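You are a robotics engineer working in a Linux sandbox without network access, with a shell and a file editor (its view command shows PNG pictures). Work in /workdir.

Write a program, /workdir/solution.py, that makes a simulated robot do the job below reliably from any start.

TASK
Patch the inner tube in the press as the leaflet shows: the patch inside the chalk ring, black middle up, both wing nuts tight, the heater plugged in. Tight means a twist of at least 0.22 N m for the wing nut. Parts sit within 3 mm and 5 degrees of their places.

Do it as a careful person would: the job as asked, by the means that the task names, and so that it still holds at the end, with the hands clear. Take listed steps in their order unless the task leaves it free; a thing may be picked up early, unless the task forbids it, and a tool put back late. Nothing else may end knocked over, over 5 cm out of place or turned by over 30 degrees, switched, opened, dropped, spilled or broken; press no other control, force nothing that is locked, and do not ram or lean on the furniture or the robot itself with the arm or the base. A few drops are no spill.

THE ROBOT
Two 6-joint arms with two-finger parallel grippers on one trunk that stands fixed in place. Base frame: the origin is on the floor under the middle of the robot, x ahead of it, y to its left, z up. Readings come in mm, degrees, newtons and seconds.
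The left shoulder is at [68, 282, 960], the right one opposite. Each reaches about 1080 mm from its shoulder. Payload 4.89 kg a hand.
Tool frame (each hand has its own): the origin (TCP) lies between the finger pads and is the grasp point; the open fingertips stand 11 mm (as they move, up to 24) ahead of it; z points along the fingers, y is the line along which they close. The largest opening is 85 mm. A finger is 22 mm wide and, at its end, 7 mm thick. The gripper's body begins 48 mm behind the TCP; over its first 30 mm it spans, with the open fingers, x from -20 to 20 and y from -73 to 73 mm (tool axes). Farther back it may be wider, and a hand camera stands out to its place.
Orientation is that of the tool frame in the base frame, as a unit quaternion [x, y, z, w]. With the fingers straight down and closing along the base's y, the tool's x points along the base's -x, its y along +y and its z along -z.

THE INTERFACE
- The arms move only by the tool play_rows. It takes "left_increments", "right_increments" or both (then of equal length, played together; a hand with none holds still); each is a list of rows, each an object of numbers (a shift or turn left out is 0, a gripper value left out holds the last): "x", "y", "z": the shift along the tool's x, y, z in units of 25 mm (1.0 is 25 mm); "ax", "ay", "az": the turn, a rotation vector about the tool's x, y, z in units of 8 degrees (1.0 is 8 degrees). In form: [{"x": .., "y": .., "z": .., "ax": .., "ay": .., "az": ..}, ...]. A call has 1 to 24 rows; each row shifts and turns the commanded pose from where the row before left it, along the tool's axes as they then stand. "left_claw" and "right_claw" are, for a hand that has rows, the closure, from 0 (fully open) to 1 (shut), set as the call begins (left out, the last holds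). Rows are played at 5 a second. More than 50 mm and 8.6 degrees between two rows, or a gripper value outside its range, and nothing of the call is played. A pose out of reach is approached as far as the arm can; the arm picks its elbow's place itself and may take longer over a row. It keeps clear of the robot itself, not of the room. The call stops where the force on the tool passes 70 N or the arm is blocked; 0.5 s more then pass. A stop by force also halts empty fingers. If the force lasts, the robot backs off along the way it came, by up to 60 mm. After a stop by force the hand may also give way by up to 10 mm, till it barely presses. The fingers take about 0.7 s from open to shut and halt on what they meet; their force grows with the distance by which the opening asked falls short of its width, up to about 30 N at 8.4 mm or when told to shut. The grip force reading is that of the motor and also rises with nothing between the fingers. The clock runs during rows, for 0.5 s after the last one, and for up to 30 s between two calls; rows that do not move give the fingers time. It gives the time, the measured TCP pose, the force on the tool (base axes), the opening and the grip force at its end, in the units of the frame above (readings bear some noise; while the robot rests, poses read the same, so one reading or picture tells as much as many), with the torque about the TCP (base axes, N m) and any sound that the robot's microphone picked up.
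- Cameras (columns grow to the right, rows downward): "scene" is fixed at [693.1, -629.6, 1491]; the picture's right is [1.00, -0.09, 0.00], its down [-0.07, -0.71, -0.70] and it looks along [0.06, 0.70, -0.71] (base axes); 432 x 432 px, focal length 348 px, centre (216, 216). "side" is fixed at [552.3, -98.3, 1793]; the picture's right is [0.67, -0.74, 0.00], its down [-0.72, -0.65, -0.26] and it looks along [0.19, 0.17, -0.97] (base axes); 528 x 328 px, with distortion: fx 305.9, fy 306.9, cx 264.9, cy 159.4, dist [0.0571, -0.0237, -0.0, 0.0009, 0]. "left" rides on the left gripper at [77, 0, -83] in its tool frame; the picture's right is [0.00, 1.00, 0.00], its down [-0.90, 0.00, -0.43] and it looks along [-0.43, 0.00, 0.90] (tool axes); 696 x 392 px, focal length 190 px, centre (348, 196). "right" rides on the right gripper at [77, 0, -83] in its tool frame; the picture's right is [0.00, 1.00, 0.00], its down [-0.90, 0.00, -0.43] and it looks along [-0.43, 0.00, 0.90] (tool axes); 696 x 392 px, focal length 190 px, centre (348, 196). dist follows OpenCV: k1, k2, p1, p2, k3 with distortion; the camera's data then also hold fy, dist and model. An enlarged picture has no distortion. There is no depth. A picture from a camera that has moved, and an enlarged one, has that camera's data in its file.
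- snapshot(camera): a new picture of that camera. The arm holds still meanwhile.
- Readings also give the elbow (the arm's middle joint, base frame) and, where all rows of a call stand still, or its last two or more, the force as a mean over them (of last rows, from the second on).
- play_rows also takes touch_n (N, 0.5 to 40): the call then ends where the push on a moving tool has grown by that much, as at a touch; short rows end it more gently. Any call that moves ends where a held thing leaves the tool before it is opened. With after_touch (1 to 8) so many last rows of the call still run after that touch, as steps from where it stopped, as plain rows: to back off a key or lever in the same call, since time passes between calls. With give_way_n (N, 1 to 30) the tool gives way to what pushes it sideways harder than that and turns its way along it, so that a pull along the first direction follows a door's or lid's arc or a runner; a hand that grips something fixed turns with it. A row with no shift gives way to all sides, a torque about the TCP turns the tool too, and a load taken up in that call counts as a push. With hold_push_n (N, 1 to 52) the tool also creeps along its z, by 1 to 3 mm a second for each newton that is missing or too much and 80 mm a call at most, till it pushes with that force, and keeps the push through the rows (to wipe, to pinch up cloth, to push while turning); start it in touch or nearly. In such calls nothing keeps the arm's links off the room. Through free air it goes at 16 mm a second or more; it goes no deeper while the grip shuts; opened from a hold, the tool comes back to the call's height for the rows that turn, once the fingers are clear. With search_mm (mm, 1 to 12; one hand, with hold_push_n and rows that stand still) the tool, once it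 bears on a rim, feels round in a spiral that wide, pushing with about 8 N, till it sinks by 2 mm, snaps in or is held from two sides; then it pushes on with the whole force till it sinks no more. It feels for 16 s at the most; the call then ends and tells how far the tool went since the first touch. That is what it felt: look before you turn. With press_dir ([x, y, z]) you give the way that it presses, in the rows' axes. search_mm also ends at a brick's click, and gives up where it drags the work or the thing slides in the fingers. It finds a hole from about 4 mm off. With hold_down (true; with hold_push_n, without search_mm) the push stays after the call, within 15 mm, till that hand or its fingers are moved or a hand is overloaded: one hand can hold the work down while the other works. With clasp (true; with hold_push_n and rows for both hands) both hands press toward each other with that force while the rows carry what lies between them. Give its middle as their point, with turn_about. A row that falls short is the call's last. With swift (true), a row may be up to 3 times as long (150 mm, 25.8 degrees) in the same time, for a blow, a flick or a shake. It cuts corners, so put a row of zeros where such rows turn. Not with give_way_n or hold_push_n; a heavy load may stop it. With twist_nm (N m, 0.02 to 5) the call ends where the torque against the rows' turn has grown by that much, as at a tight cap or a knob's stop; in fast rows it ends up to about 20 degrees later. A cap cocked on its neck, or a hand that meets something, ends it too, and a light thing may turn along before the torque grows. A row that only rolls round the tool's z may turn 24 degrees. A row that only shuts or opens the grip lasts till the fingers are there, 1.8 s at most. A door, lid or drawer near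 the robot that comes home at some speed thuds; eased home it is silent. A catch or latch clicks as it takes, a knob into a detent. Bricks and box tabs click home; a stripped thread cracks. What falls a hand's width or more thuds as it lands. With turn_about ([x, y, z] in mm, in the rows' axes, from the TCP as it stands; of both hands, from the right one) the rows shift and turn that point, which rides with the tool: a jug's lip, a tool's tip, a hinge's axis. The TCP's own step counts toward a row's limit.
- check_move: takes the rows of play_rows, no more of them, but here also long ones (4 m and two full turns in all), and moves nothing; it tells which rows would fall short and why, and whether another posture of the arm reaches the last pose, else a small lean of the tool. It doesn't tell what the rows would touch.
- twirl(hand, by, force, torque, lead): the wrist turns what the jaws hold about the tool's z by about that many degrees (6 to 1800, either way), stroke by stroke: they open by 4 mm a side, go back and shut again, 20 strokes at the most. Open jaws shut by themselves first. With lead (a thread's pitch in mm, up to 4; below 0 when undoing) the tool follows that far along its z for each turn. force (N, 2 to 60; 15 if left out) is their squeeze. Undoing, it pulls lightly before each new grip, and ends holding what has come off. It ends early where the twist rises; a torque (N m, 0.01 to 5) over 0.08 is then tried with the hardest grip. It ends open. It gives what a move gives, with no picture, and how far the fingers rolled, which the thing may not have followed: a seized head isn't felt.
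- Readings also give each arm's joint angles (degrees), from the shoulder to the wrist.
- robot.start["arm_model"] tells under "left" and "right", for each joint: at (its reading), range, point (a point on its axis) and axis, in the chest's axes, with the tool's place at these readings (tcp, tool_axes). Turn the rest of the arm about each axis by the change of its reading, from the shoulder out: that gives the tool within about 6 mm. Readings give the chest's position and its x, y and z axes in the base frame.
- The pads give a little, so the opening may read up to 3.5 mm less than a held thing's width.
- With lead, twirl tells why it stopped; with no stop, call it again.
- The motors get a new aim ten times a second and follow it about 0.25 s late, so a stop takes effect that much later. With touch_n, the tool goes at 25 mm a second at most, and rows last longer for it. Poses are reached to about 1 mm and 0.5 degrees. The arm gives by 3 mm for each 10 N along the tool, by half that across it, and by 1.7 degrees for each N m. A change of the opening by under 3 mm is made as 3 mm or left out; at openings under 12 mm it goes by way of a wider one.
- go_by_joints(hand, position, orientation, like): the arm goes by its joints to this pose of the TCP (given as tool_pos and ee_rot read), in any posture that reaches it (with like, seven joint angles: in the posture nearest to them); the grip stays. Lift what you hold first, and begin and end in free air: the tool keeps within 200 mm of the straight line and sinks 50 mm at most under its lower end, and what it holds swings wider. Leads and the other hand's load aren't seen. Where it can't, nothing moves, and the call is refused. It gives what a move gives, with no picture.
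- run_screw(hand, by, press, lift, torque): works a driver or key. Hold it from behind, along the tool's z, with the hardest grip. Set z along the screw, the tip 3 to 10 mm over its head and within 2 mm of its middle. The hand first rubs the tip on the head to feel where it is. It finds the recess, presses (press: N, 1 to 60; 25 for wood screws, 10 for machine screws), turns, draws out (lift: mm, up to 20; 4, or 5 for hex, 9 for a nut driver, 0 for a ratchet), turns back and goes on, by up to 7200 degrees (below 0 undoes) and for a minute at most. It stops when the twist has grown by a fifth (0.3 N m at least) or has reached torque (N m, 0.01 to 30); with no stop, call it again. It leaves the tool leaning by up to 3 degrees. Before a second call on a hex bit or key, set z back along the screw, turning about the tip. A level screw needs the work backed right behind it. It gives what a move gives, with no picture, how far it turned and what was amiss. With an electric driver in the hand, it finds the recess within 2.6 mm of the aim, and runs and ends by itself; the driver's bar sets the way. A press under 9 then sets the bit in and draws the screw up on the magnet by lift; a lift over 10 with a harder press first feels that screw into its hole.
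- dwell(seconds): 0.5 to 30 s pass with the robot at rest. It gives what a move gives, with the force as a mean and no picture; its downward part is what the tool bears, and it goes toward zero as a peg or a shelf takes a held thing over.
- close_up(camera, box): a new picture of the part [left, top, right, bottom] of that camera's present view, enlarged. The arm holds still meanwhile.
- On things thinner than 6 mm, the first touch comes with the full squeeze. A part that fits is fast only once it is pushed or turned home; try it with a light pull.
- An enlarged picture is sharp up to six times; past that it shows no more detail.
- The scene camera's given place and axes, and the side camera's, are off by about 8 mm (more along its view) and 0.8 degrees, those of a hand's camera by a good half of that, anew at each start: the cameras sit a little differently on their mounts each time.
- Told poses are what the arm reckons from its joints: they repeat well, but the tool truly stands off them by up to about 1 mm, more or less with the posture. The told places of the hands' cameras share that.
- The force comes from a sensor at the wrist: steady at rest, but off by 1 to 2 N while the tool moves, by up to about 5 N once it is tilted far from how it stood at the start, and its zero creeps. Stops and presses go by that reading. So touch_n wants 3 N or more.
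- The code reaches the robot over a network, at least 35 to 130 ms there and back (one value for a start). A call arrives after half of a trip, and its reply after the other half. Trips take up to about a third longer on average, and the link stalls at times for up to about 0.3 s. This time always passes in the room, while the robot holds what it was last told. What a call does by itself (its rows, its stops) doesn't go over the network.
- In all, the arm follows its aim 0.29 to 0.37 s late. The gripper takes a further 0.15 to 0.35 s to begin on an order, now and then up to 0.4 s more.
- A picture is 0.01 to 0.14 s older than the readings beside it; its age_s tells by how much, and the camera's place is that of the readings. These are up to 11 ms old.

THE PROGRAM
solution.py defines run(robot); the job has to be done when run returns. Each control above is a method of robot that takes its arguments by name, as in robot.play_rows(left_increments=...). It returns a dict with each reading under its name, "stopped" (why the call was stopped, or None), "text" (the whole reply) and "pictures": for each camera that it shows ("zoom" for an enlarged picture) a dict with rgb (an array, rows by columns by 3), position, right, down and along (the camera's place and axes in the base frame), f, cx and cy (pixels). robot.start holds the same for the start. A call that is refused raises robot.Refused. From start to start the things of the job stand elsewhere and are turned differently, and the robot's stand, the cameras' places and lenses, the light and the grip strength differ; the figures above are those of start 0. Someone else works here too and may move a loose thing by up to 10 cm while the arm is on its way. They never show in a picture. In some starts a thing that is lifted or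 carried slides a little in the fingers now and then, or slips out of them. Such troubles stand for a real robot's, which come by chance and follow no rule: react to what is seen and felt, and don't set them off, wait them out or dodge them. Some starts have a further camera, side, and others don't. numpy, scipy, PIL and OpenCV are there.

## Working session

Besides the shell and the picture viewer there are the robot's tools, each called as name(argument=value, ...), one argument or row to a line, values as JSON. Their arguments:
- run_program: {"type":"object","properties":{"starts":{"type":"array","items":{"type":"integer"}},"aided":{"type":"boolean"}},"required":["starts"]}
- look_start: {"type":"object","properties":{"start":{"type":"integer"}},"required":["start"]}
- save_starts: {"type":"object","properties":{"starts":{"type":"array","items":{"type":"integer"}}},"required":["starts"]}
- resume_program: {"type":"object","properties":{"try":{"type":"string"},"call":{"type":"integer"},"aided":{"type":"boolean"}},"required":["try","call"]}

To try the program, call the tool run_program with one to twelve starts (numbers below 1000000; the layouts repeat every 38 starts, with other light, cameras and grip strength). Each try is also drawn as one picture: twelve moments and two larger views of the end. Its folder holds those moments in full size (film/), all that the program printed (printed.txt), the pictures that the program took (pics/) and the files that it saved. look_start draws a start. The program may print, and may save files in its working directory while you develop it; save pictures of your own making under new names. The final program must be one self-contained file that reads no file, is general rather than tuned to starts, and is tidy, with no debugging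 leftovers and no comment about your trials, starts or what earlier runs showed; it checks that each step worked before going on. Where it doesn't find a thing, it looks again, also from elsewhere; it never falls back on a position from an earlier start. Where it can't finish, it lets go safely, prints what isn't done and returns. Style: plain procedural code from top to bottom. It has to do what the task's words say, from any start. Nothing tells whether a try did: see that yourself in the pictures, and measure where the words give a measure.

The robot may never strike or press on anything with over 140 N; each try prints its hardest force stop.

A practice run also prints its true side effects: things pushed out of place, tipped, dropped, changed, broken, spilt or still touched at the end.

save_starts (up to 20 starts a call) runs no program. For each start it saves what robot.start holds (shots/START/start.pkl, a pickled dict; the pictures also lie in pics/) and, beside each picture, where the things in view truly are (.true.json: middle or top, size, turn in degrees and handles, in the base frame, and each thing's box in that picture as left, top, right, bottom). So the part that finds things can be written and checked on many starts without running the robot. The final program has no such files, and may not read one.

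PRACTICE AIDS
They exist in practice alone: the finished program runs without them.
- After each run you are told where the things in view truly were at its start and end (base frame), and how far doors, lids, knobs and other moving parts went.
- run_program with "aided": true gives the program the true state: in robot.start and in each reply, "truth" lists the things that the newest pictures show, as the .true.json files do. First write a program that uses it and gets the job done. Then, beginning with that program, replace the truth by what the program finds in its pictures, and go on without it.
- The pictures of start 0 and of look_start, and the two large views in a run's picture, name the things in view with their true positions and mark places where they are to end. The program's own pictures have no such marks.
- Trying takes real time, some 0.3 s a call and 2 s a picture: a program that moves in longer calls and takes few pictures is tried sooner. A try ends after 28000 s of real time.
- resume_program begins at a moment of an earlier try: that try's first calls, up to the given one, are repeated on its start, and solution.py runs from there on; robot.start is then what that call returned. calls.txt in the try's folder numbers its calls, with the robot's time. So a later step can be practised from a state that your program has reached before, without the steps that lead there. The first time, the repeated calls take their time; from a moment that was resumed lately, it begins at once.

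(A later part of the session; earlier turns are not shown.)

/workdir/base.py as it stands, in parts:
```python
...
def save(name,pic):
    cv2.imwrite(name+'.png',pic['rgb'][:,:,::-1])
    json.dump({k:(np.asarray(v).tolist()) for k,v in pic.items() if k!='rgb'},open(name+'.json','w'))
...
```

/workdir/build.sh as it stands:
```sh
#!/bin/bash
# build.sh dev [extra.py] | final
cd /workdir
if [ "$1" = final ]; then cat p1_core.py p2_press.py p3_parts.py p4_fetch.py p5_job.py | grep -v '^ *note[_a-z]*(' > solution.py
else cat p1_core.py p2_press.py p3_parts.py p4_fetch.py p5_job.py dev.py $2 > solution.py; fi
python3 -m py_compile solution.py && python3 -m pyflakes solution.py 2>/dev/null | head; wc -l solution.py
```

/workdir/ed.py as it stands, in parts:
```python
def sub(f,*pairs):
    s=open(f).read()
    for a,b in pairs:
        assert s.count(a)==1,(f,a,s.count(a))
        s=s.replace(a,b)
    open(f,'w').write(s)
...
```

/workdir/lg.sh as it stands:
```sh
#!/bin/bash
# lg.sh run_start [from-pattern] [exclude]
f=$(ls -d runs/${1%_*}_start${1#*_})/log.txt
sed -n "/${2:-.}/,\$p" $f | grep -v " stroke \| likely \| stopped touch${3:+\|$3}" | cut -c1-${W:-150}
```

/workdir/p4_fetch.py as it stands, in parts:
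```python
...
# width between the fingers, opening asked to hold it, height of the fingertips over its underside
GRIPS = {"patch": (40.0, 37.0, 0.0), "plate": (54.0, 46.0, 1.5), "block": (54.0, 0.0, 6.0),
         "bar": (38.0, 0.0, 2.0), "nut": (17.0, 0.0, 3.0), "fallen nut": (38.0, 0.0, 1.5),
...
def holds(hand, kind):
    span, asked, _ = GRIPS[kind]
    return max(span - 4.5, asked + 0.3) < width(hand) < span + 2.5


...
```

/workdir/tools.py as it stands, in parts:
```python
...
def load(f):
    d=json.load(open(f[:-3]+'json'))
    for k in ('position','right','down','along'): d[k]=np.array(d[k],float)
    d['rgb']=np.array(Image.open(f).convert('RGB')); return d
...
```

```bash
cd /workdir && python3 - <<'E'
import glob,re
rows=[]
for f in sorted(glob.glob('runs/03[3-7]*/log.txt')+glob.glob('runs/049*/log.txt')):
    L=open(f).read().split('\n')
    for i,l in enumerate(L):
        if 'gripped patch' in l:
            r=[x for x in L[max(0,i-4):i] if 'reached' in x]
            h=[x for x in L[max(0,i-7):i] if 'hover patch' in x]
            if not r or not h: continue
            n=lambda s:[float(x) for x in re.findall(r'-?\d+\.\d+',s)]
            a=n(r[-1]); g=n(l); hh=n(h[-1])
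            rows.append((hh[3]+a[2]-760,f[5:-8],hh[3],a[2],a[8],g[0],g[1],g[4],g[7]))
for r in sorted(rows): print('%.2f %s z=%.1f reached %.2f f %.1f | w %.1f gf %.1f dz %.2f fz %.1f'%r)
E
```

```text
-19.45 037_start26 z=740.1 reached 0.45 f -0.4 | w 40.0 gf 6.9 dz 0.65 fz 0.5
-16.20 037_start26 z=740.1 reached 3.70 f 0.6 | w 54.5 gf 0.1 dz 3.70 fz 0.6
-16.10 037_start26 z=740.1 reached 3.80 f 0.8 | w 54.5 gf 0.0 dz 3.80 fz 0.8
-16.00 037_start26 z=740.1 reached 3.90 f 1.0 | w 54.5 gf 0.1 dz 3.90 fz 1.0
-7.90 037_start26 z=740.1 reached 12.00 f 0.5 | w 54.5 gf 0.1 dz 12.00 fz 0.5
-0.88 049_start15 z=759.9 reached -0.78 f -0.5 | w 40.0 gf 9.6 dz -0.78 fz -0.9
-0.75 037_start29 z=760.3 reached -1.05 f -0.3 | w 39.7 gf 5.8 dz 0.15 fz 0.1
-0.69 036_start5 z=759.4 reached -0.09 f -0.2 | w 39.6 gf 8.7 dz -0.09 fz -0.1
-0.59 034_start16 z=759.7 reached -0.29 f 0.0 | w 39.9 gf 10.0 dz -0.19 fz 0.8
-0.53 035_start18 z=759.7 reached -0.23 f -0.2 | w 40.0 gf 9.1 dz -0.23 fz 0.1
-0.49 037_start32 z=760.0 reached -0.49 f 0.9 | w 39.3 gf 5.7 dz -0.39 fz 0.4
-0.45 037_start8 z=760.1 reached -0.55 f 0.4 | w 39.6 gf 5.4 dz -0.55 fz 0.6
-0.44 035_start25 z=759.9 reached -0.34 f 1.1 | w 39.6 gf 12.5 dz -0.24 fz 1.2
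-0.43 035_start16 z=759.6 reached -0.03 f 0.4 | w 39.9 gf 9.8 dz -0.03 fz 0.2
-0.40 034_start18 z=759.7 reached -0.10 f -0.3 | w 38.8 gf 5.3 dz -0.20 fz -0.2
-0.38 036_start7 z=760.2 reached -0.58 f -0.6 | w 39.3 gf 5.4 dz -0.48 fz -0.1
-0.34 049_start2 z=759.8 reached -0.14 f 0.1 | w 40.0 gf 6.1 dz -0.14 fz 0.2
-0.26 035_start23 z=759.9 reached -0.16 f -0.7 | w 39.1 gf 6.7 dz -0.26 fz -0.2
-0.25 049_start22 z=760.2 reached -0.45 f -0.1 | w 39.5 gf 7.5 dz -0.35 fz 0.0
-0.21 036_start23 z=759.6 reached 0.19 f 0.2 | w 38.9 gf 6.1 dz 0.19 fz 0.4
-0.20 034_start1 z=760.5 reached -0.70 f 0.3 | w 39.7 gf 6.5 dz -0.60 fz 0.5
-0.15 049_start7 z=760.2 reached -0.35 f -0.4 | w 39.6 gf 6.2 dz -0.25 fz -0.9
-0.11 037_start22 z=760.0 reached -0.11 f -0.4 | w 40.1 gf 7.7 dz -0.11 fz -0.5
-0.03 035_start18 z=759.7 reached 0.27 f -0.2 | w 36.8 gf 0.1 dz -0.43 fz 0.0
0.00 037_start21 z=760.1 reached -0.10 f 0.3 | w 40.0 gf 6.8 dz 0.10 fz 0.7
0.01 035_start35 z=760.3 reached -0.29 f 0.5 | w 39.6 gf 9.7 dz -0.19 fz 0.5
0.05 049_start31 z=759.9 reached 0.15 f 0.2 | w 39.7 gf 7.6 dz 0.15 fz 0.3
0.06 034_start3 z=760.4 reached -0.34 f 1.3 | w 40.1 gf 7.0 dz -0.34 fz 1.3
0.09 036_start23 z=759.6 reached 0.49 f -0.5 | w 37.5 gf 1.7 dz 1.99 fz 2.5
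0.09 036_start6 z=760.0 reached 0.09 f 0.0 | w 39.3 gf 7.9 dz 0.19 fz -0.3
0.09 036_start8 z=759.9 reached 0.19 f 0.0 | w 39.6 gf 5.3 dz 0.29 fz 0.5
0.11 049_start11 z=760.3 reached -0.19 f 0.5 | w 39.6 gf 11.9 dz -0.09 fz 0.4
0.11 036_start5 z=759.4 reached 0.71 f 0.2 | w 39.6 gf 8.6 dz 0.81 fz -0.3
0.15 036_start2 z=759.8 reached 0.35 f 0.2 | w 40.0 gf 5.3 dz 0.45 fz 0.4
0.18 035_start12 z=760.0 reached 0.18 f 0.9 | w 40.0 gf 6.7 dz 0.18 fz 0.8
0.19 036_start23 z=759.6 reached 0.59 f 0.2 | w 37.5 gf 0.8 dz 2.19 fz 2.6
0.23 036_start14 z=759.8 reached 0.43 f 0.0 | w 39.2 gf 3.7 dz 0.53 fz 0.6
0.23 037_start31 z=760.0 reached 0.23 f 0.7 | w 40.0 gf 7.6 dz 0.33 fz 0.7
0.28 035_start17 z=760.2 reached 0.08 f 0.1 | w 39.2 gf 5.0 dz 0.28 fz 0.4
0.33 034_start10 z=760.4 reached -0.07 f 0.3 | w 39.6 gf 8.5 dz -0.07 fz 0.2
0.35 049_start22 z=760.2 reached 0.15 f 0.1 | w 37.6 gf 1.9 dz 1.75 fz 3.2
0.37 035_start3 z=760.5 reached -0.13 f 1.5 | w 39.4 gf 6.5 dz -0.13 fz 1.5
0.38 037_start24 z=760.4 reached -0.02 f 0.3 | w 40.0 gf 6.7 dz 0.08 fz 0.4
0.41 035_start35 z=760.3 reached 0.11 f -0.1 | w 39.6 gf 9.6 dz 0.51 fz 0.3
0.44 034_start0 z=760.6 reached -0.16 f 0.4 | w 39.7 gf 6.2 dz 0.14 fz 1.4
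0.46 036_start15 z=759.8 reached 0.66 f 0.2 | w 39.2 gf 5.1 dz 0.76 fz -0.1
0.47 035_start4 z=760.2 reached 0.27 f 1.0 | w 40.1 gf 6.5 dz 0.17 fz 1.2
0.48 034_start17 z=760.7 reached -0.22 f 0.1 | w 39.2 gf 4.5 dz -0.22 fz 0.0
0.50 034_start18 z=759.7 reached 0.80 f 0.0 | w 38.0 gf 1.4 dz 1.90 fz 2.4
0.50 049_start34 z=760.9 reached -0.40 f 0.1 | w 39.7 gf 7.1 dz -0.40 fz 0.5
0.52 049_start27 z=761.1 reached -0.58 f 1.2 | w 39.1 gf 10.5 dz -0.58 fz 0.1
0.57 035_start4 z=760.2 reached 0.37 f 1.0 | w 37.7 gf 1.2 dz 2.17 fz 4.2
0.58 037_start24 z=760.4 reached 0.18 f 0.7 | w 36.8 gf 0.0 dz 0.28 fz 0.1
0.65 037_start26 z=760.1 reached 0.55 f 0.1 | w 40.0 gf 7.3 dz 0.65 fz 0.5
0.66 035_start37 z=761.2 reached -0.54 f 0.4 | w 39.5 gf 8.7 dz -0.54 fz 0.1
0.72 036_start9 z=760.3 reached 0.42 f 0.1 | w 39.6 gf 7.6 dz 0.32 fz 0.4
0.72 036_start11 z=760.6 reached 0.12 f 0.5 | w 39.3 gf 11.3 dz 0.12 fz 0.7
0.72 037_start33 z=760.5 reached 0.22 f 0.1 | w 39.9 gf 6.8 dz 0.12 fz 0.3
0.77 035_start4 z=760.2 reached 0.57 f 1.4 | w 34.8 gf 2.7 dz 2.47 fz 4.3
0.79 036_start13 z=760.4 reached 0.39 f 0.1 | w 40.0 gf 7.1 dz 0.39 fz 0.2
0.81 037_start27 z=761.2 reached -0.39 f 1.0 | w 39.5 gf 9.5 dz -0.29 fz 0.8
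0.84 034_start20 z=760.7 reached 0.14 f 0.6 | w 39.2 gf 5.1 dz 0.14 fz 0.4
0.90 037_start34 z=760.9 reached 0.00 f 0.3 | w 38.7 gf 5.6 dz 0.00 fz 0.4
0.95 036_start19 z=761.0 reached -0.05 f 0.6 | w 39.6 gf 7.2 dz 0.05 fz 0.1
1.19 037_start36 z=760.9 reached 0.29 f 0.7 | w 39.7 gf 6.3 dz 0.39 fz 0.8
20.05 049_start7 z=780.2 reached -0.15 f 0.4 | w 39.3 gf 6.4 dz 0.45 fz 1.9
20.65 049_start7 z=780.2 reached 0.45 f 0.0 | w 39.3 gf 6.3 dz 1.55 fz 1.8
```

```bash
cd /workdir && ls shots | head -50; ls shots/0 shots/0/pics; cat shots/0/pics/000_scene.true.json | python3 -c "
import json,sys
for t in json.load(sys.stdin): print(t)" | cut -c1-300; ls runs/022_start*/data.pkl | head -3; ls pics | head
```

```text
0
1
10
11
12
13
14
15
16
17
18
19
2
20
21
22
23
24
25
26
27
28
29
3
30
31
32
33
34
35
36
37
4
5
6
7
8
9
shots/0:
pics
start.pkl

shots/0/pics:
000_left.json
000_left.png
000_left.true.json
000_right.json
000_right.png
000_right.true.json
000_scene.json
000_scene.png
000_scene.true.json
000_side.json
000_side.png
000_side.true.json
time_s
things
runs/022_start46/data.pkl
runs/022_start48/data.pkl
runs/022_start50/data.pkl
```

View /workdir/start0/pics/000_scene.png

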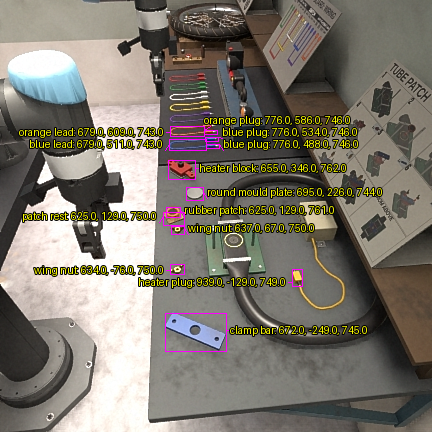

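```bash
cd /workdir && python3 -c "
import json
for t in json.load(open('shots/0/pics/000_scene.true.json'))['things']:
    if 'patch' in t['name'] or 'block' in t['name']: print(t)" | cut -c1-400; python3 - <<'E'
import pickle,numpy as np
from PIL import Image
d=pickle.load(open('/workdir/runs/022_start46/data.pkl','rb'))
for p in d['parts']:
    print(p[0],p[1]['rgb'].shape,p[1]['rgb'].max())
    if 'patch' in p[0]:
        im=p[1]['rgb']; im=(np.clip(im/im.max(),0,1)*255).astype(np.uint8); Image.fromarray(im).save('/workdir/m1.png')
E
```

```text
{'name': 'rubber patch', 'centre': [625.0, 129.0, 761.0], 'size': [40.0, 39.0, 3.0], 'yaw': -68.0, 'tilt': 0, 'foot_top_z': [760.0, 763.0], 'box': [166, 207, 180, 217]}
{'name': 'heater block', 'centre': [655.0, 346.0, 762.0], 'size': [54.0, 131.0, 44.0], 'yaw': -139.0, 'tilt': 0, 'foot_top_z': [740.0, 784.0], 'box': [168, 160, 195, 179]}
{'name': 'patch rest', 'centre': [625.0, 129.0, 750.0], 'size': [50.0, 50.0, 20.0], 'yaw': -68.0, 'tilt': 0, 'foot_top_z': [740.0, 760.0], 'box': [163, 212, 184, 225]}
rubber patch (392, 696, 3) 255
mould plate (392, 696, 3) 255
heater block (392, 696, 3) 255
clamp bar (392, 696, 3) 255
wing nut (392, 696, 3) 255
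wing nut (392, 696, 3) 255
heater plug (392, 696, 3) 255
```

View /workdir/m1.png

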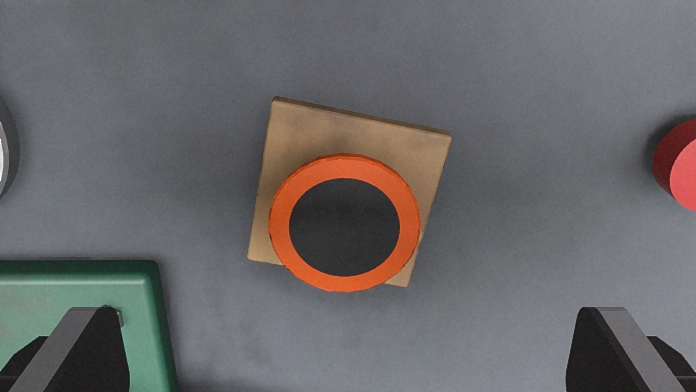

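```bash
cd /workdir && cat ed.py && python3 - <<'E'
from ed import *
sub('p4_fetch.py',('"patch": (40.0, 37.0, 0.0)','"patch": (40.0, 37.0, -1.0)'),('asked + 0.3) <','asked + 1.2) <'))
E
./build.sh dev; grep -c DROP solution.py
```

```text
def sub(f,*pairs):
    s=open(f).read()
    for a,b in pairs:
        assert s.count(a)==1,(f,a,s.count(a))
        s=s.replace(a,b)
    open(f,'w').write(s)
def redef(f,name,new):
    import re
    s=open(f).read()
    m=re.search(r'^def %s\(.*?(?=^\n\n\S|\Z)'%name,s,re.S|re.M)
    assert m,name
    new=new.strip('\n')
    s=s[:m.start()]+new+'\n'+s[m.end():] if new else s[:m.start()]+s[m.end()+2:]
    open(f,'w').write(s)
1421 solution.py
0
```

run_program(
  starts=[76,77,78,79,80,81,82,83,84,85,86,87],
)

```text
start 76: the program ran to its end; ended at 724 s after 414 calls; force stops 0; side effects: none; picture: runs/050_start76/film.png
truly, at the start (base frame, mm): rubber patch middle [625.0, 129.0, 761.0], turned -68.0 degrees; round mould plate middle [695.0, 226.0, 744.0], turned -110.0 degrees; heater block middle [655.0, 346.0, 762.0], turned -139.0 degrees; clamp bar middle [672.0, -249.0, 745.0], turned 61.0 degrees; wing nut middle [634.0, -76.0, 750.0], turned -149.0 degrees; wing nut middle [637.0, 67.0, 750.0], turned 177.0 degrees; heater plug middle [939.0, -129.0, 749.0], turned 91.0 degrees; patch rest middle [625.0, 129.0, 750.0], turned -68.0 degrees; blue lead middle [679.0, 511.0, 743.0]; blue plug middle [776.0, 488.0, 746.0], turned -90.0 degrees
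truly, at the end (base frame, mm): rubber patch middle [790.0, -15.0, 781.0], turned -100.0 degrees; round mould plate middle [791.0, -16.0, 787.0], turned -148.0 degrees; heater block middle [789.0, -15.0, 813.0], turned -90.0 degrees; clamp bar middle [790.0, -16.0, 822.0], turned 90.0 degrees; wing nut middle [736.0, -15.0, 837.0], turned 176.0 degrees; wing nut middle [844.0, -15.0, 837.0], turned 149.0 degrees; heater plug middle [789.0, -16.0, 848.0], turned 0.0 degrees; blue lead middle [679.0, 511.0, 743.0]; orange lead middle [679.0, 609.0, 743.0]; blue plug middle [776.0, 488.0, 746.0], turned -90.0 degrees

start 77: the program ran to its end; ended at 770 s after 476 calls; force stops 0; side effects: none; picture: runs/050_start77/film.png
truly, at the start (base frame, mm): rubber patch middle [604.0, 108.0, 761.0], turned -78.0 degrees; round mould plate middle [761.0, 135.0, 744.0], turned 122.0 degrees; heater block middle [722.0, 274.0, 762.0], turned -88.0 degrees; clamp bar middle [676.0, -339.0, 745.0], turned 102.0 degrees; wing nut middle [602.0, -29.0, 750.0], turned 21.0 degrees; wing nut middle [647.0, -210.0, 750.0], turned -19.0 degrees; heater plug middle [859.0, -194.0, 749.0], turned 95.0 degrees; patch rest middle [604.0, 108.0, 750.0], turned -78.0 degrees; blue lead middle [629.0, 461.0, 743.0]; blue plug middle [726.0, 438.0, 746.0], turned -90.0 degrees; blue plug middle [726.0, 484.0, 746.0], turned -90.0 degrees; orange plug middle [726.0, 536.0, 746.0], turned -90.0 degrees; orange lead middle [629.0, 559.0, 743.0]
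truly, at the end (base frame, mm): rubber patch middle [740.0, -65.0, 781.0], turned -109.0 degrees; round mould plate middle [742.0, -65.0, 787.0], turned 144.0 degrees; heater block middle [739.0, -65.0, 813.0], turned -90.0 degrees; clamp bar middle [741.0, -66.0, 822.0], turned 90.0 degrees; wing nut middle [794.0, -65.0, 837.0], turned -18.0 degrees; wing nut middle [686.0, -65.0, 837.0], turned -29.0 degrees; heater plug middle [739.0, -66.0, 848.0], turned 0.0 degrees; blue lead middle [629.0, 461.0, 743.0]; orange lead middle [629.0, 559.0, 743.0]; blue plug middle [726.0, 438.0, 746.0], turned -90.0 degrees; blue plug middle [726.0, 484.0, 746.0], turned -90.0 degrees; orange plug middle [726.0, 536.0, 746.0], turned -90.0 degrees; orange plug middle [726.0, 582.0, 746.0], turned -90.0 degrees

start 78: the program ran to its end; ended at 719 s after 431 calls; force stops 0; side effects: none; picture: runs/050_start78/film.png
truly, at the start (base frame, mm): rubber patch middle [694.0, 38.0, 761.0], turned -85.0 degrees; round mould plate middle [623.0, 113.0, 744.0], turned -77.0 degrees; heater block middle [754.0, 178.0, 762.0], turned 77.0 degrees; clamp bar middle [699.0, -301.0, 745.0], turned 98.0 degrees; wing nut middle [684.0, -218.0, 750.0], turned -62.0 degrees; wing nut middle [757.0, -407.0, 750.0], turned -103.0 degrees; heater plug middle [946.0, -260.0, 749.0], turned 93.0 degrees; patch rest middle [694.0, 38.0, 750.0], turned -85.0 degrees
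truly, at the end (base frame, mm): rubber patch middle [791.0, -165.0, 781.0], turned -115.0 degrees; round mould plate middle [791.0, -165.0, 787.0], turned -117.0 degrees; heater block middle [791.0, -165.0, 813.0], turned 89.0 degrees; clamp bar middle [791.0, -165.0, 822.0], turned 89.0 degrees; wing nut middle [844.0, -165.0, 837.0], turned 157.0 degrees; wing nut middle [736.0, -165.0, 837.0], turned 163.0 degrees; heater plug middle [791.0, -165.0, 848.0], turned 0.0 degrees; orange lead middle [679.0, 459.0, 743.0]; blue lead middle [679.0, 361.0, 743.0]; orange plug middle [776.0, 436.0, 746.0], turned -90.0 degrees; orange plug middle [776.0, 482.0, 746.0], turned -90.0 degrees

start 79: the program ran to its end; ended at 845 s after 480 calls; force stops 0; side effects: none; picture: runs/050_start79/film.png
truly, at the start (base frame, mm): rubber patch middle [722.0, 3.0, 761.0], turned -110.0 degrees; round mould plate middle [855.0, 58.0, 744.0], turned -97.0 degrees; heater block middle [796.0, 197.0, 762.0], turned 88.0 degrees; clamp bar middle [813.0, -342.0, 745.0], turned -108.0 degrees; wing nut middle [685.0, -134.0, 750.0], turned 133.0 degrees; wing nut middle [747.0, -84.0, 750.0], turned 46.0 degrees; heater plug middle [938.0, -246.0, 749.0], turned 84.0 degrees; blue lead middle [729.0, 411.0, 743.0]; blue plug middle [826.0, 388.0, 746.0], turned -90.0 degrees
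truly, at the end (base frame, mm): rubber patch middle [841.0, -115.0, 781.0], turned -135.0 degrees; round mould plate middle [841.0, -115.0, 787.0], turned -64.0 degrees; heater block middle [840.0, -115.0, 813.0], turned 90.0 degrees; clamp bar middle [840.0, -115.0, 822.0], turned -90.0 degrees; wing nut middle [894.0, -115.0, 837.0], turned 136.0 degrees; wing nut middle [786.0, -115.0, 837.0], turned -29.0 degrees; heater plug middle [840.0, -115.0, 848.0], turned 0.0 degrees; blue lead middle [729.0, 411.0, 743.0]; orange lead middle [729.0, 509.0, 743.0]

start 80: the program ran to its end; ended at 873 s after 495 calls; force stops 0; side effects: none; picture: runs/050_start80/film.png
truly, at the start (base frame, mm): rubber patch middle [540.0, 226.0, 761.0], turned -110.0 degrees; round mould plate middle [695.0, 287.0, 744.0], turned -24.0 degrees; heater block middle [658.0, 412.0, 762.0], turned 66.0 degrees; clamp bar middle [578.0, -214.0, 745.0], turned 62.0 degrees; wing nut middle [562.0, 43.0, 750.0], turned 95.0 degrees; wing nut middle [505.0, 40.0, 750.0], turned 95.0 degrees; heater plug middle [777.0, -107.0, 749.0], turned 85.0 degrees; patch rest middle [540.0, 226.0, 750.0], turned -110.0 degrees; blue plug middle [676.0, 538.0, 746.0], turned -90.0 degrees; blue lead middle [579.0, 561.0, 743.0]; blue plug middle [676.0, 584.0, 746.0], turned -90.0 degrees; orange plug middle [676.0, 636.0, 746.0], turned -90.0 degrees; orange lead middle [579.0, 659.0, 743.0]
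truly, at the end (base frame, mm): rubber patch middle [690.0, 35.0, 781.0], turned -154.0 degrees; round mould plate middle [691.0, 35.0, 787.0], turned 11.0 degrees; heater block middle [690.0, 35.0, 813.0], turned 90.0 degrees; clamp bar middle [690.0, 34.0, 822.0], turned -90.0 degrees; wing nut middle [744.0, 35.0, 837.0], turned 160.0 degrees; wing nut middle [636.0, 35.0, 837.0], turned -14.0 degrees; heater plug middle [690.0, 35.0, 848.0], turned 0.0 degrees; blue lead middle [579.0, 561.0, 743.0]; blue plug middle [676.0, 538.0, 746.0], turned -90.0 degrees; patch rest middle [540.0, 226.0, 750.0], turned -110.0 degrees; orange lead middle [579.0, 659.0, 743.0]; blue plug middle [676.0, 584.0, 746.0], turned -90.0 degrees; orange plug middle [676.0, 636.0, 746.0], turned -90.0 degrees

start 81: the program ran to its end; ended at 767 s after 454 calls; force stops 0; side effects: none; picture: runs/050_start81/film.png
truly, at the start (base frame, mm): rubber patch middle [605.0, -70.0, 761.0], turned -121.0 degrees; round mould plate middle [637.0, -12.0, 744.0], turned -83.0 degrees; heater block middle [673.0, 134.0, 762.0], turned -120.0 degrees; clamp bar middle [643.0, -425.0, 745.0], turned 42.0 degrees; wing nut middle [589.0, -143.0, 750.0], turned 162.0 degrees; wing nut middle [543.0, -236.0, 750.0], turned 112.0 degrees; heater plug middle [891.0, -308.0, 749.0], turned 93.0 degrees; patch rest middle [605.0, -70.0, 750.0], turned -121.0 degrees; blue lead middle [629.0, 361.0, 743.0]; blue plug middle [726.0, 338.0, 746.0], turned -90.0 degrees
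truly, at the end (base frame, mm): rubber patch middle [741.0, -165.0, 781.0], turned -131.0 degrees; round mould plate middle [741.0, -165.0, 787.0], turned -107.0 degrees; heater block middle [741.0, -166.0, 813.0], turned -90.0 degrees; clamp bar middle [740.0, -166.0, 822.0], turned 90.0 degrees; wing nut middle [686.0, -165.0, 837.0], turned 156.0 degrees; wing nut middle [794.0, -165.0, 837.0], turned 149.0 degrees; heater plug middle [741.0, -166.0, 849.0], turned 0.0 degrees; orange lead middle [629.0, 459.0, 743.0]; blue lead middle [629.0, 361.0, 743.0]; orange plug middle [726.0, 436.0, 746.0], turned -90.0 degrees; orange plug middle [726.0, 482.0, 746.0], turned -90.0 degrees; blue plug middle [726.0, 384.0, 746.0], turned -90.0 degrees; purple plug middle [726.0, 534.0, 746.0], turned -90.0 degrees; blue plug middle [726.0, 338.0, 746.0], turned -90.0 degrees

start 82: the program ran to its end; ended at 741 s after 436 calls; force stops 0; side effects: none; picture: runs/050_start82/film.png
truly, at the start (base frame, mm): rubber patch middle [668.0, 50.0, 761.0], turned -97.0 degrees; round mould plate middle [707.0, 195.0, 744.0], turned 11.0 degrees; heater block middle [700.0, 332.0, 762.0], turned -145.0 degrees; clamp bar middle [735.0, -357.0, 745.0], turned -76.0 degrees; wing nut middle [663.0, -89.0, 750.0], turned -24.0 degrees; wing nut middle [756.0, -195.0, 750.0], turned 76.0 degrees; heater plug middle [995.0, -151.0, 749.0], turned 83.0 degrees; blue lead middle [729.0, 461.0, 743.0]; patch rest middle [668.0, 50.0, 750.0], turned -97.0 degrees; blue plug middle [826.0, 438.0, 746.0], turned -90.0 degrees; blue plug middle [826.0, 484.0, 746.0], turned -90.0 degrees; orange lead middle [729.0, 559.0, 743.0]; orange plug middle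 [826.0, 536.0, 746.0], turned -90.0 degrees; orange plug middle [826.0, 582.0, 746.0], turned -90.0 degrees
truly, at the end (base frame, mm): rubber patch middle [841.0, -65.0, 781.0], turned -123.0 degrees; round mould plate middle [842.0, -66.0, 787.0], turned -26.0 degrees; heater block middle [840.0, -66.0, 813.0], turned -90.0 degrees; clamp bar middle [841.0, -65.0, 822.0], turned -90.0 degrees; wing nut middle [894.0, -65.0, 837.0], turned -22.0 degrees; wing nut middle [786.0, -65.0, 837.0], turned -15.0 degrees; heater plug middle [840.0, -66.0, 848.0], turned 0.0 degrees; blue lead middle [729.0, 461.0, 743.0]; orange lead middle [729.0, 559.0, 743.0]

start 83: the program ran to its end; ended at 733 s after 433 calls; force stops 0; side effects: none; picture: runs/050_start83/film.png
truly, at the start (base frame, mm): rubber patch middle [704.0, 69.0, 761.0], turned -75.0 degrees; round mould plate middle [747.0, 160.0, 744.0], turned -103.0 degrees; heater block middle [720.0, 287.0, 762.0], turned 92.0 degrees; clamp bar middle [641.0, -329.0, 745.0], turned 165.0 degrees; wing nut middle [738.0, -227.0, 750.0], turned 5.0 degrees; wing nut middle [636.0, 21.0, 750.0], turned 66.0 degrees; heater plug middle [918.0, -199.0, 749.0], turned 94.0 degrees; patch rest middle [704.0, 69.0, 750.0], turned -75.0 degrees; blue lead middle [679.0, 461.0, 743.0]; blue plug middle [776.0, 438.0, 746.0], turned -90.0 degrees; blue plug middle [776.0, 484.0, 746.0], turned -90.0 degrees
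truly, at the end (base frame, mm): rubber patch middle [791.0, -65.0, 781.0], turned -103.0 degrees; round mould plate middle [792.0, -66.0, 787.0], turned -112.0 degrees; heater block middle [790.0, -65.0, 813.0], turned 90.0 degrees; clamp bar middle [791.0, -65.0, 822.0], turned 89.0 degrees; wing nut middle [736.0, -65.0, 837.0], turned -16.0 degrees; wing nut middle [844.0, -65.0, 837.0], turned -17.0 degrees; heater plug middle [790.0, -65.0, 848.0], turned 0.0 degrees; blue lead middle [679.0, 461.0, 743.0]; orange lead middle [679.0, 559.0, 743.0]; blue plug middle [776.0, 438.0, 746.0], turned -90.0 degrees; blue plug middle [776.0, 484.0, 746.0], turned -90.0 degrees

start 84: the program ran to its end; ended at 778 s after 460 calls; force stops 0; side effects: none; picture: runs/050_start84/film.png
truly, at the start (base frame, mm): rubber patch middle [744.0, 82.0, 761.0], turned -102.0 degrees; round mould plate middle [724.0, -36.0, 744.0], turned 0.0 degrees; heater block middle [704.0, 225.0, 762.0], turned 29.0 degrees; clamp bar middle [777.0, -325.0, 745.0], turned 96.0 degrees; wing nut middle [915.0, -243.0, 750.0], turned -136.0 degrees; wing nut middle [772.0, -386.0, 750.0], turned -45.0 degrees; heater plug middle [989.0, -215.0, 749.0], turned 82.0 degrees; patch rest middle [744.0, 82.0, 750.0], turned -102.0 degrees
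truly, at the end (base frame, mm): rubber patch middle [841.0, -65.0, 781.0], turned -129.0 degrees; round mould plate middle [840.0, -65.0, 787.0], turned -17.0 degrees; heater block middle [841.0, -66.0, 813.0], turned 90.0 degrees; clamp bar middle [840.0, -65.0, 822.0], turned 90.0 degrees; wing nut middle [786.0, -65.0, 837.0], turned 164.0 degrees; wing nut middle [894.0, -65.0, 837.0], turned -20.0 degrees; heater plug middle [841.0, -65.0, 849.0], turned -1.0 degrees; blue lead middle [729.0, 461.0, 743.0]; orange lead middle [729.0, 559.0, 743.0]

start 85: the program ran to its end; ended at 765 s after 455 calls; force stops 0; side effects: none; picture: runs/050_start85/film.png
truly, at the start (base frame, mm): rubber patch middle [613.0, 39.0, 761.0], turned -117.0 degrees; round mould plate middle [638.0, -78.0, 744.0], turned -4.0 degrees; heater block middle [668.0, 202.0, 762.0], turned 168.0 degrees; clamp bar middle [737.0, -324.0, 745.0], turned 155.0 degrees; wing nut middle [563.0, -114.0, 750.0], turned -161.0 degrees; wing nut middle [625.0, -278.0, 750.0], turned -158.0 degrees; heater plug middle [860.0, -193.0, 749.0], turned 90.0 degrees; patch rest middle [613.0, 39.0, 750.0], turned -117.0 degrees; blue lead middle [629.0, 461.0, 743.0]; blue plug middle [726.0, 438.0, 746.0], turned -90.0 degrees; blue plug middle [726.0, 484.0, 746.0], turned -90.0 degrees
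truly, at the end (base frame, mm): rubber patch middle [741.0, -65.0, 781.0], turned -149.0 degrees; round mould plate middle [742.0, -65.0, 787.0], turned -16.0 degrees; heater block middle [741.0, -66.0, 813.0], turned 90.0 degrees; clamp bar middle [739.0, -66.0, 822.0], turned 90.0 degrees; wing nut middle [686.0, -65.0, 837.0], turned 134.0 degrees; wing nut middle [794.0, -65.0, 837.0], turned 133.0 degrees; heater plug middle [740.0, -66.0, 848.0], turned 0.0 degrees; blue lead middle [629.0, 461.0, 743.0]; orange lead middle [629.0, 559.0, 743.0]; blue plug middle [726.0, 438.0, 746.0], turned -90.0 degrees; blue plug middle [726.0, 484.0, 746.0], turned -90.0 degrees; orange plug middle [726.0, 536.0, 746.0], turned -90.0 degrees; orange plug middle [726.0, 582.0, 746.0], turned -90.0 degrees

start 86: the program ran to its end; ended at 758 s after 443 calls; force stops 0; side effects: none; picture: runs/050_start86/film.png
truly, at the start (base frame, mm): rubber patch middle [675.0, 52.0, 761.0], turned -99.0 degrees; round mould plate middle [696.0, 260.0, 744.0], turned 14.0 degrees; heater block middle [696.0, 367.0, 762.0], turned 68.0 degrees; clamp bar middle [779.0, -171.0, 745.0], turned 51.0 degrees; wing nut middle [745.0, 171.0, 750.0], turned -79.0 degrees; wing nut middle [761.0, -66.0, 750.0], turned -168.0 degrees; heater plug middle [967.0, -79.0, 749.0], turned 88.0 degrees; patch rest middle [675.0, 52.0, 750.0], turned -99.0 degrees; blue lead middle [729.0, 561.0, 743.0]
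truly, at the end (base frame, mm): rubber patch middle [840.0, 35.0, 781.0], turned -130.0 degrees; round mould plate middle [841.0, 34.0, 787.0], turned 19.0 degrees; heater block middle [840.0, 35.0, 813.0], turned 90.0 degrees; clamp bar middle [840.0, 35.0, 822.0], turned 90.0 degrees; wing nut middle [786.0, 35.0, 837.0], turned 165.0 degrees; wing nut middle [894.0, 35.0, 837.0], turned 163.0 degrees; heater plug middle [839.0, 35.0, 848.0], turned -1.0 degrees; blue lead middle [729.0, 561.0, 743.0]

start 87: the program ran to its end; ended at 738 s after 446 calls; force stops 0; side effects: none; picture: runs/050_start87/film.png
truly, at the start (base frame, mm): rubber patch middle [636.0, -28.0, 761.0], turned -125.0 degrees; round mould plate middle [666.0, -165.0, 744.0], turned -105.0 degrees; heater block middle [691.0, 125.0, 762.0], turned 47.0 degrees; clamp bar middle [687.0, -411.0, 745.0], turned -106.0 degrees; wing nut middle [606.0, -295.0, 750.0], turned 124.0 degrees; wing nut middle [731.0, -313.0, 750.0], turned 75.0 degrees; heater plug middle [953.0, -287.0, 749.0], turned 84.0 degrees; patch rest middle [636.0, -28.0, 750.0], turned -125.0 degrees; blue lead middle [679.0, 361.0, 743.0]; blue plug middle [776.0, 338.0, 746.0], turned -90.0 degrees; blue plug middle [776.0, 384.0, 746.0], turned -90.0 degrees
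truly, at the end (base frame, mm): rubber patch middle [790.0, -165.0, 781.0], turned -155.0 degrees; round mould plate middle [791.0, -164.0, 787.0], turned -124.0 degrees; heater block middle [791.0, -165.0, 813.0], turned 90.0 degrees; clamp bar middle [790.0, -164.0, 822.0], turned -90.0 degrees; wing nut middle [844.0, -165.0, 837.0], turned 147.0 degrees; wing nut middle [736.0, -165.0, 837.0], turned -27.0 degrees; heater plug middle [791.0, -165.0, 848.0], turned 0.0 degrees; orange lead middle [679.0, 459.0, 743.0]; blue lead middle [679.0, 361.0, 743.0]; orange plug middle [776.0, 436.0, 746.0], turned -90.0 degrees; orange plug middle [776.0, 482.0, 746.0], turned -90.0 degrees
```

```bash
cd /workdir && cat > chk.py <<'E'
import glob,re,sys
for d in sorted(glob.glob('runs/%s_*'%sys.argv[1])):
    L=open(d+'/log.txt').read().split('\n')
    t=[l for l in L if ' tighten ' in l][-3:]
    last=[re.findall(r'[-\d]+',l.split('(')[-1])[-1] for l in t]
    peak=max(int(x) for l in L if ' tighten ' in l for x in re.findall(r'-?\d+',l.split('(')[-1]))
    g={k:sum(('gripped '+k) in l for l in L) for k in('patch','plate','block','bar','nut','fallen','plug')}
    snd=[l.split('SOUND')[1].strip(" ['\"")[:40] for l in L if 'SOUND' in l]
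    print(d[5:],'tight',last,'peak',peak,'n',len([l for l in L if ' tighten ' in l]),'grips',''.join(str(v) for v in g.values()),[s.split(':')[-1].strip() for s in snd],open(d+'/printed.txt').read().strip()[:80])
E
python3 chk.py 050
```

```text
050_start76 tight ['32', '30', '34'] peak 49 n 6 grips 1211201 ['snap'] 
050_start77 tight ['32', '32', '39'] peak 46 n 7 grips 1211201 ['snap'] 
050_start78 tight ['30', '32', '33'] peak 47 n 7 grips 1111201 ['snap'] 
050_start79 tight ['32', '30', '34'] peak 51 n 7 grips 1211301 ['snap'] 
050_start80 tight ['31', '31', '30'] peak 44 n 6 grips 1115211 ['thud', 'snap'] 
050_start81 tight ['34', '34', '30'] peak 49 n 7 grips 1121201 ['snap'] 
050_start82 tight ['30', '35', '33'] peak 54 n 7 grips 1111201 ['snap'] 
050_start83 tight ['30', '31', '33'] peak 44 n 7 grips 1111201 ['snap'] 
050_start84 tight ['30', '32', '31'] peak 51 n 7 grips 1211201 ['snap'] 
050_start85 tight ['36', '31', '31'] peak 44 n 7 grips 1111201 ['snap'] 
050_start86 tight ['30', '32', '34'] peak 48 n 6 grips 1111201 ['snap'] 
050_start87 tight ['30', '30', '30'] peak 43 n 7 grips 1111201 ['snap'] 
```

View /workdir/runs/050_start79/film.png

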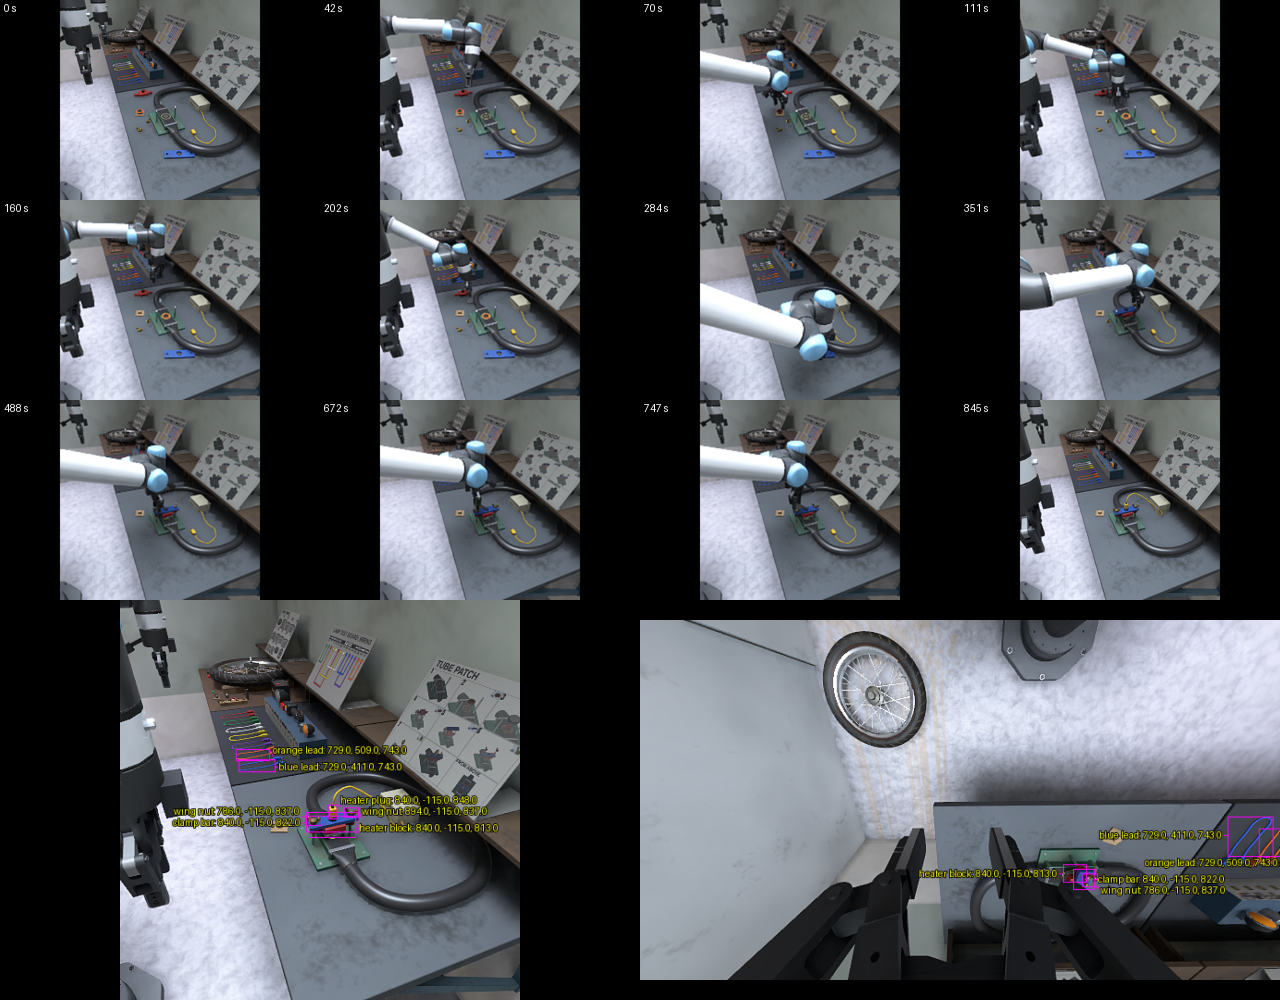

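```bash
cd /workdir && W=170 ./lg.sh 050_80 "STEP bar" | sed -n '1,/STEP plug/p' | grep -v "tighten" | head -70
```

```text
163 #96 STEP bar
171 #99 inspect right ((0.75 bar [577.6 -213.7 740.4] 152.48) (0.37 bar [618.6 -235.1 740.4] 152.21))
171 #99 grasp bar ((2.05 180 0 52.00 0) (2.41 180 0 45.00 0) (2.41 0 0 52.00 0))
175 #101 hover bar 0.76 [577.5 -214.2 740.4] [-0.17 -0.50 0.00] -0.15
182 #106 reached [0.04 0.12 0.73] [-0.00 -0.00 0.00] [-0.10 -0.10 -0.10]
184 #107 gripped bar 38.10 [40.5] [-0.06 0.12 0.83] [-0.90 -1.00 -0.40]
189 #109   SOUND heard: thud
189 #109 stopped stopped in row 10 (right hand): the held thing left the tool; the commanded pose is now th [672.2 -5.1 905.4] [-0.10 -0.60 -0.20]
194 #113 placed bar (0.00 0.20) [-112.2 -45.3 0.00]
204 #117 inspect right ((0.46 bar [573.7 -31.4 740.4] 121.91) (0.42 bar [575.1 -30.7 740.4] 121.23))
210 #119 inspect right ((0.18 bar [616.2 -98.9 740.4] 121.85) (0.11 bar [572.7 -88.7 740.4] 31.54))
212 #121 inspect right ((0.61 bar [574.0 -30.9 740.4] 121.60) (0.23 bar [616.2 -98.5 740.4] 121.90))
215 #123 inspect right ((0.75 bar [573.8 -30.9 740.4] 121.66) (0.35 bar [549.3 9.0 740.4] 121.62))
215 #123 grasp bar ((4.64 180 -28 52.00 0) (4.76 0 28 52.00 0) (5.00 180 -28 45.00 0))
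219 #125 hover bar 0.49 [573.1 -31.2 740.4] [-0.65 -0.28 0.00] 0.41
226 #130 reached [0.33 0.27 -1.11] [-0.00 0.00 0.00] [-1.20 -0.40 -0.50]
228 #131 gripped bar 38.10 [40.3] [0.23 0.17 -1.01] [-1.80 -1.10 0.10]
243 #137 inspect right ((0.67 bar [540.2 -22.6 740.4] 120.53) (0.30 bar [565.3 -64.9 740.4] 120.75))
243 #137 grasp bar ((0.73 180 0 52.00 0) (0.76 0 0 52.00 0) (1.99 180 0 45.00 0))
247 #139 hover bar 0.47 [540.6 -24.1 740.4] [0.43 -1.53 0.00] 0.10
254 #144 reached [-0.20 0.60 -0.37] [-0.00 0.00 0.00] [0.20 -0.10 0.00]
256 #145 gripped bar 38.10 [40.9] [-0.40 0.50 -0.37] [-0.20 -0.60 0.40]
258 #146 stopped stopped in row 3 (right hand): the held thing left the tool; the commanded pose is now the [539.9 -23.5 819.1] [0.00 -0.50 -0.80]
264 #150 placed bar (0.00 0.07) [0.00 0.00 0.00]
269 #152 inspect right ((0.75 bar [536.5 -24.8 740.4] 121.69) (0.35 bar [512.1 15.0 740.4] 121.42))
269 #152 grasp bar ((0.79 180 0 52.00 0) (0.82 0 0 52.00 0) (1.15 180 0 45.00 0))
272 #154 hover bar 0.70 [536.6 -25.1 740.4] [0.10 -0.27 0.00] -0.27
280 #159 reached [-0.05 1.01 -1.07] [-0.00 0.00 0.00] [-0.20 0.10 -0.10]
281 #160 gripped bar 38.10 [40.5] [-0.55 0.81 -1.07] [-0.20 0.70 1.30]
282 #161 stopped stopped in row 3 (right hand): the held thing left the tool; the commanded pose is now the [536.2 -24.7 819.1] [0.10 -0.80 -0.40]
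289 #165 placed bar (0.00 0.07) [0.00 0.00 0.00]
294 #167 inspect right ((0.76 bar [535.5 -26.0 740.4] 119.49) (0.36 bar [558.1 -66.1 740.4] 119.50))
294 #167 grasp bar ((0.70 180 0 52.00 0) (0.72 0 0 52.00 0) (1.06 180 0 45.00 0))
298 #169 hover bar 0.67 [535.3 -26.1 740.4] [-0.15 -0.10 0.00] -0.23
302 #171 reached [-0.11 -0.48 -1.17] [-0.00 0.00 0.00] [-0.60 -0.20 -0.30]
304 #172 gripped bar 38.10 [40.5] [-0.21 -0.58 -1.17] [-2.20 -1.60 2.90]
309 #175 held bar 0.87 38.10 [0.84 0.13 -3.8] [-0.17 0.63 0.15]
317 #181 lowered bar [-0.31 -0.34 0.12] -4.44 [-0.60 0.40 -0.90]
320 #184 placed bar (0.72 0.73) [-0.26 -0.95 -0.00]
320 #184 STEP wing nuts
325 #186 inspect right ((0.71 nut [593.5 90.8 740.4] 77.27) (0.61 fallen nut [495.7 52.2 740.4] -78.50))
325 #186 grasp nut ((3.41 195 0 24.00 0) (4.57 210 0 25.35 0) (5.59 210 0 32.35 0))
330 #188 hover nut 0.85 [592.7 90.6 740.4] [-0.88 -0.22 0.00] -0.07
338 #192 reached [-0.17 0.04 2.41] [-0.00 0.00 0.00] [0.50 -0.80 -0.10]
339 #193 gripped nut 16.80 [41.0] [-0.17 0.14 2.51] [0.10 -0.60 -0.60]
345 #196 held nut 0.74 16.80 [0.92 -0.29 -0.47] [0.01 -1.85 -1.45]
352 #202 lowered nut [0.32 -0.49 -1.18] -5.62 [-0.10 -0.60 0.40]
364 #209 pull 0.00 [3.5 0.00 -3.6]
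471 #264 inspect right ((0.60 fallen nut [495.7 52.3 740.4] -78.43) (0.25 fallen nut [489.0 44.0 740.4] 4.95))
471 #264 grasp fallen nut ((9.87 190 0 46.78 0) (10.45 180 0 45.10 0) (10.70 190 0 53.78 0))
477 #266 hover fallen nut 0.47 [496.3 52.3 740.4] [0.66 -0.00 0.00] -6.24
484 #271 reached [-0.00 0.09 -0.27] [-0.00 0.00 0.00] [-0.30 -1.00 0.10]
485 #272 gripped fallen nut 38.90 [40.7] [-0.10 0.09 -0.07] [-0.70 -0.50 0.80]
511 #279 inspect right ((0.79 nut [535.0 -40.4 740.4] 167.80) (0.25 fallen nut [539.7 -34.7 740.4] 43.70))
511 #279 grasp nut ((0.59 180 0 31.00 0) (0.80 195 0 31.00 0) (0.94 0 0 31.00 0))
514 #281 hover nut 0.94 [534.6 -40.4 740.4] [-0.45 -0.04 0.00] 0.63
521 #286 reached [-0.17 -0.39 0.41] [-0.00 0.00 0.00] [0.00 -0.40 -0.10]
522 #287 gripped nut 16.80 [40.8] [-0.27 -0.39 0.41] [-0.40 -0.50 -0.20]
527 #290 held nut 0.84 16.80 [-0.34 0.05 0.09] [-0.13 -0.62 -0.25]
531 #293 lowered nut [0.11 0.05 -0.70] -3.24 [0.00 -0.40 -0.20]
543 #300 pull 0.00 [-2.00 0.30 -6.9]
797 #449 STEP plug
```

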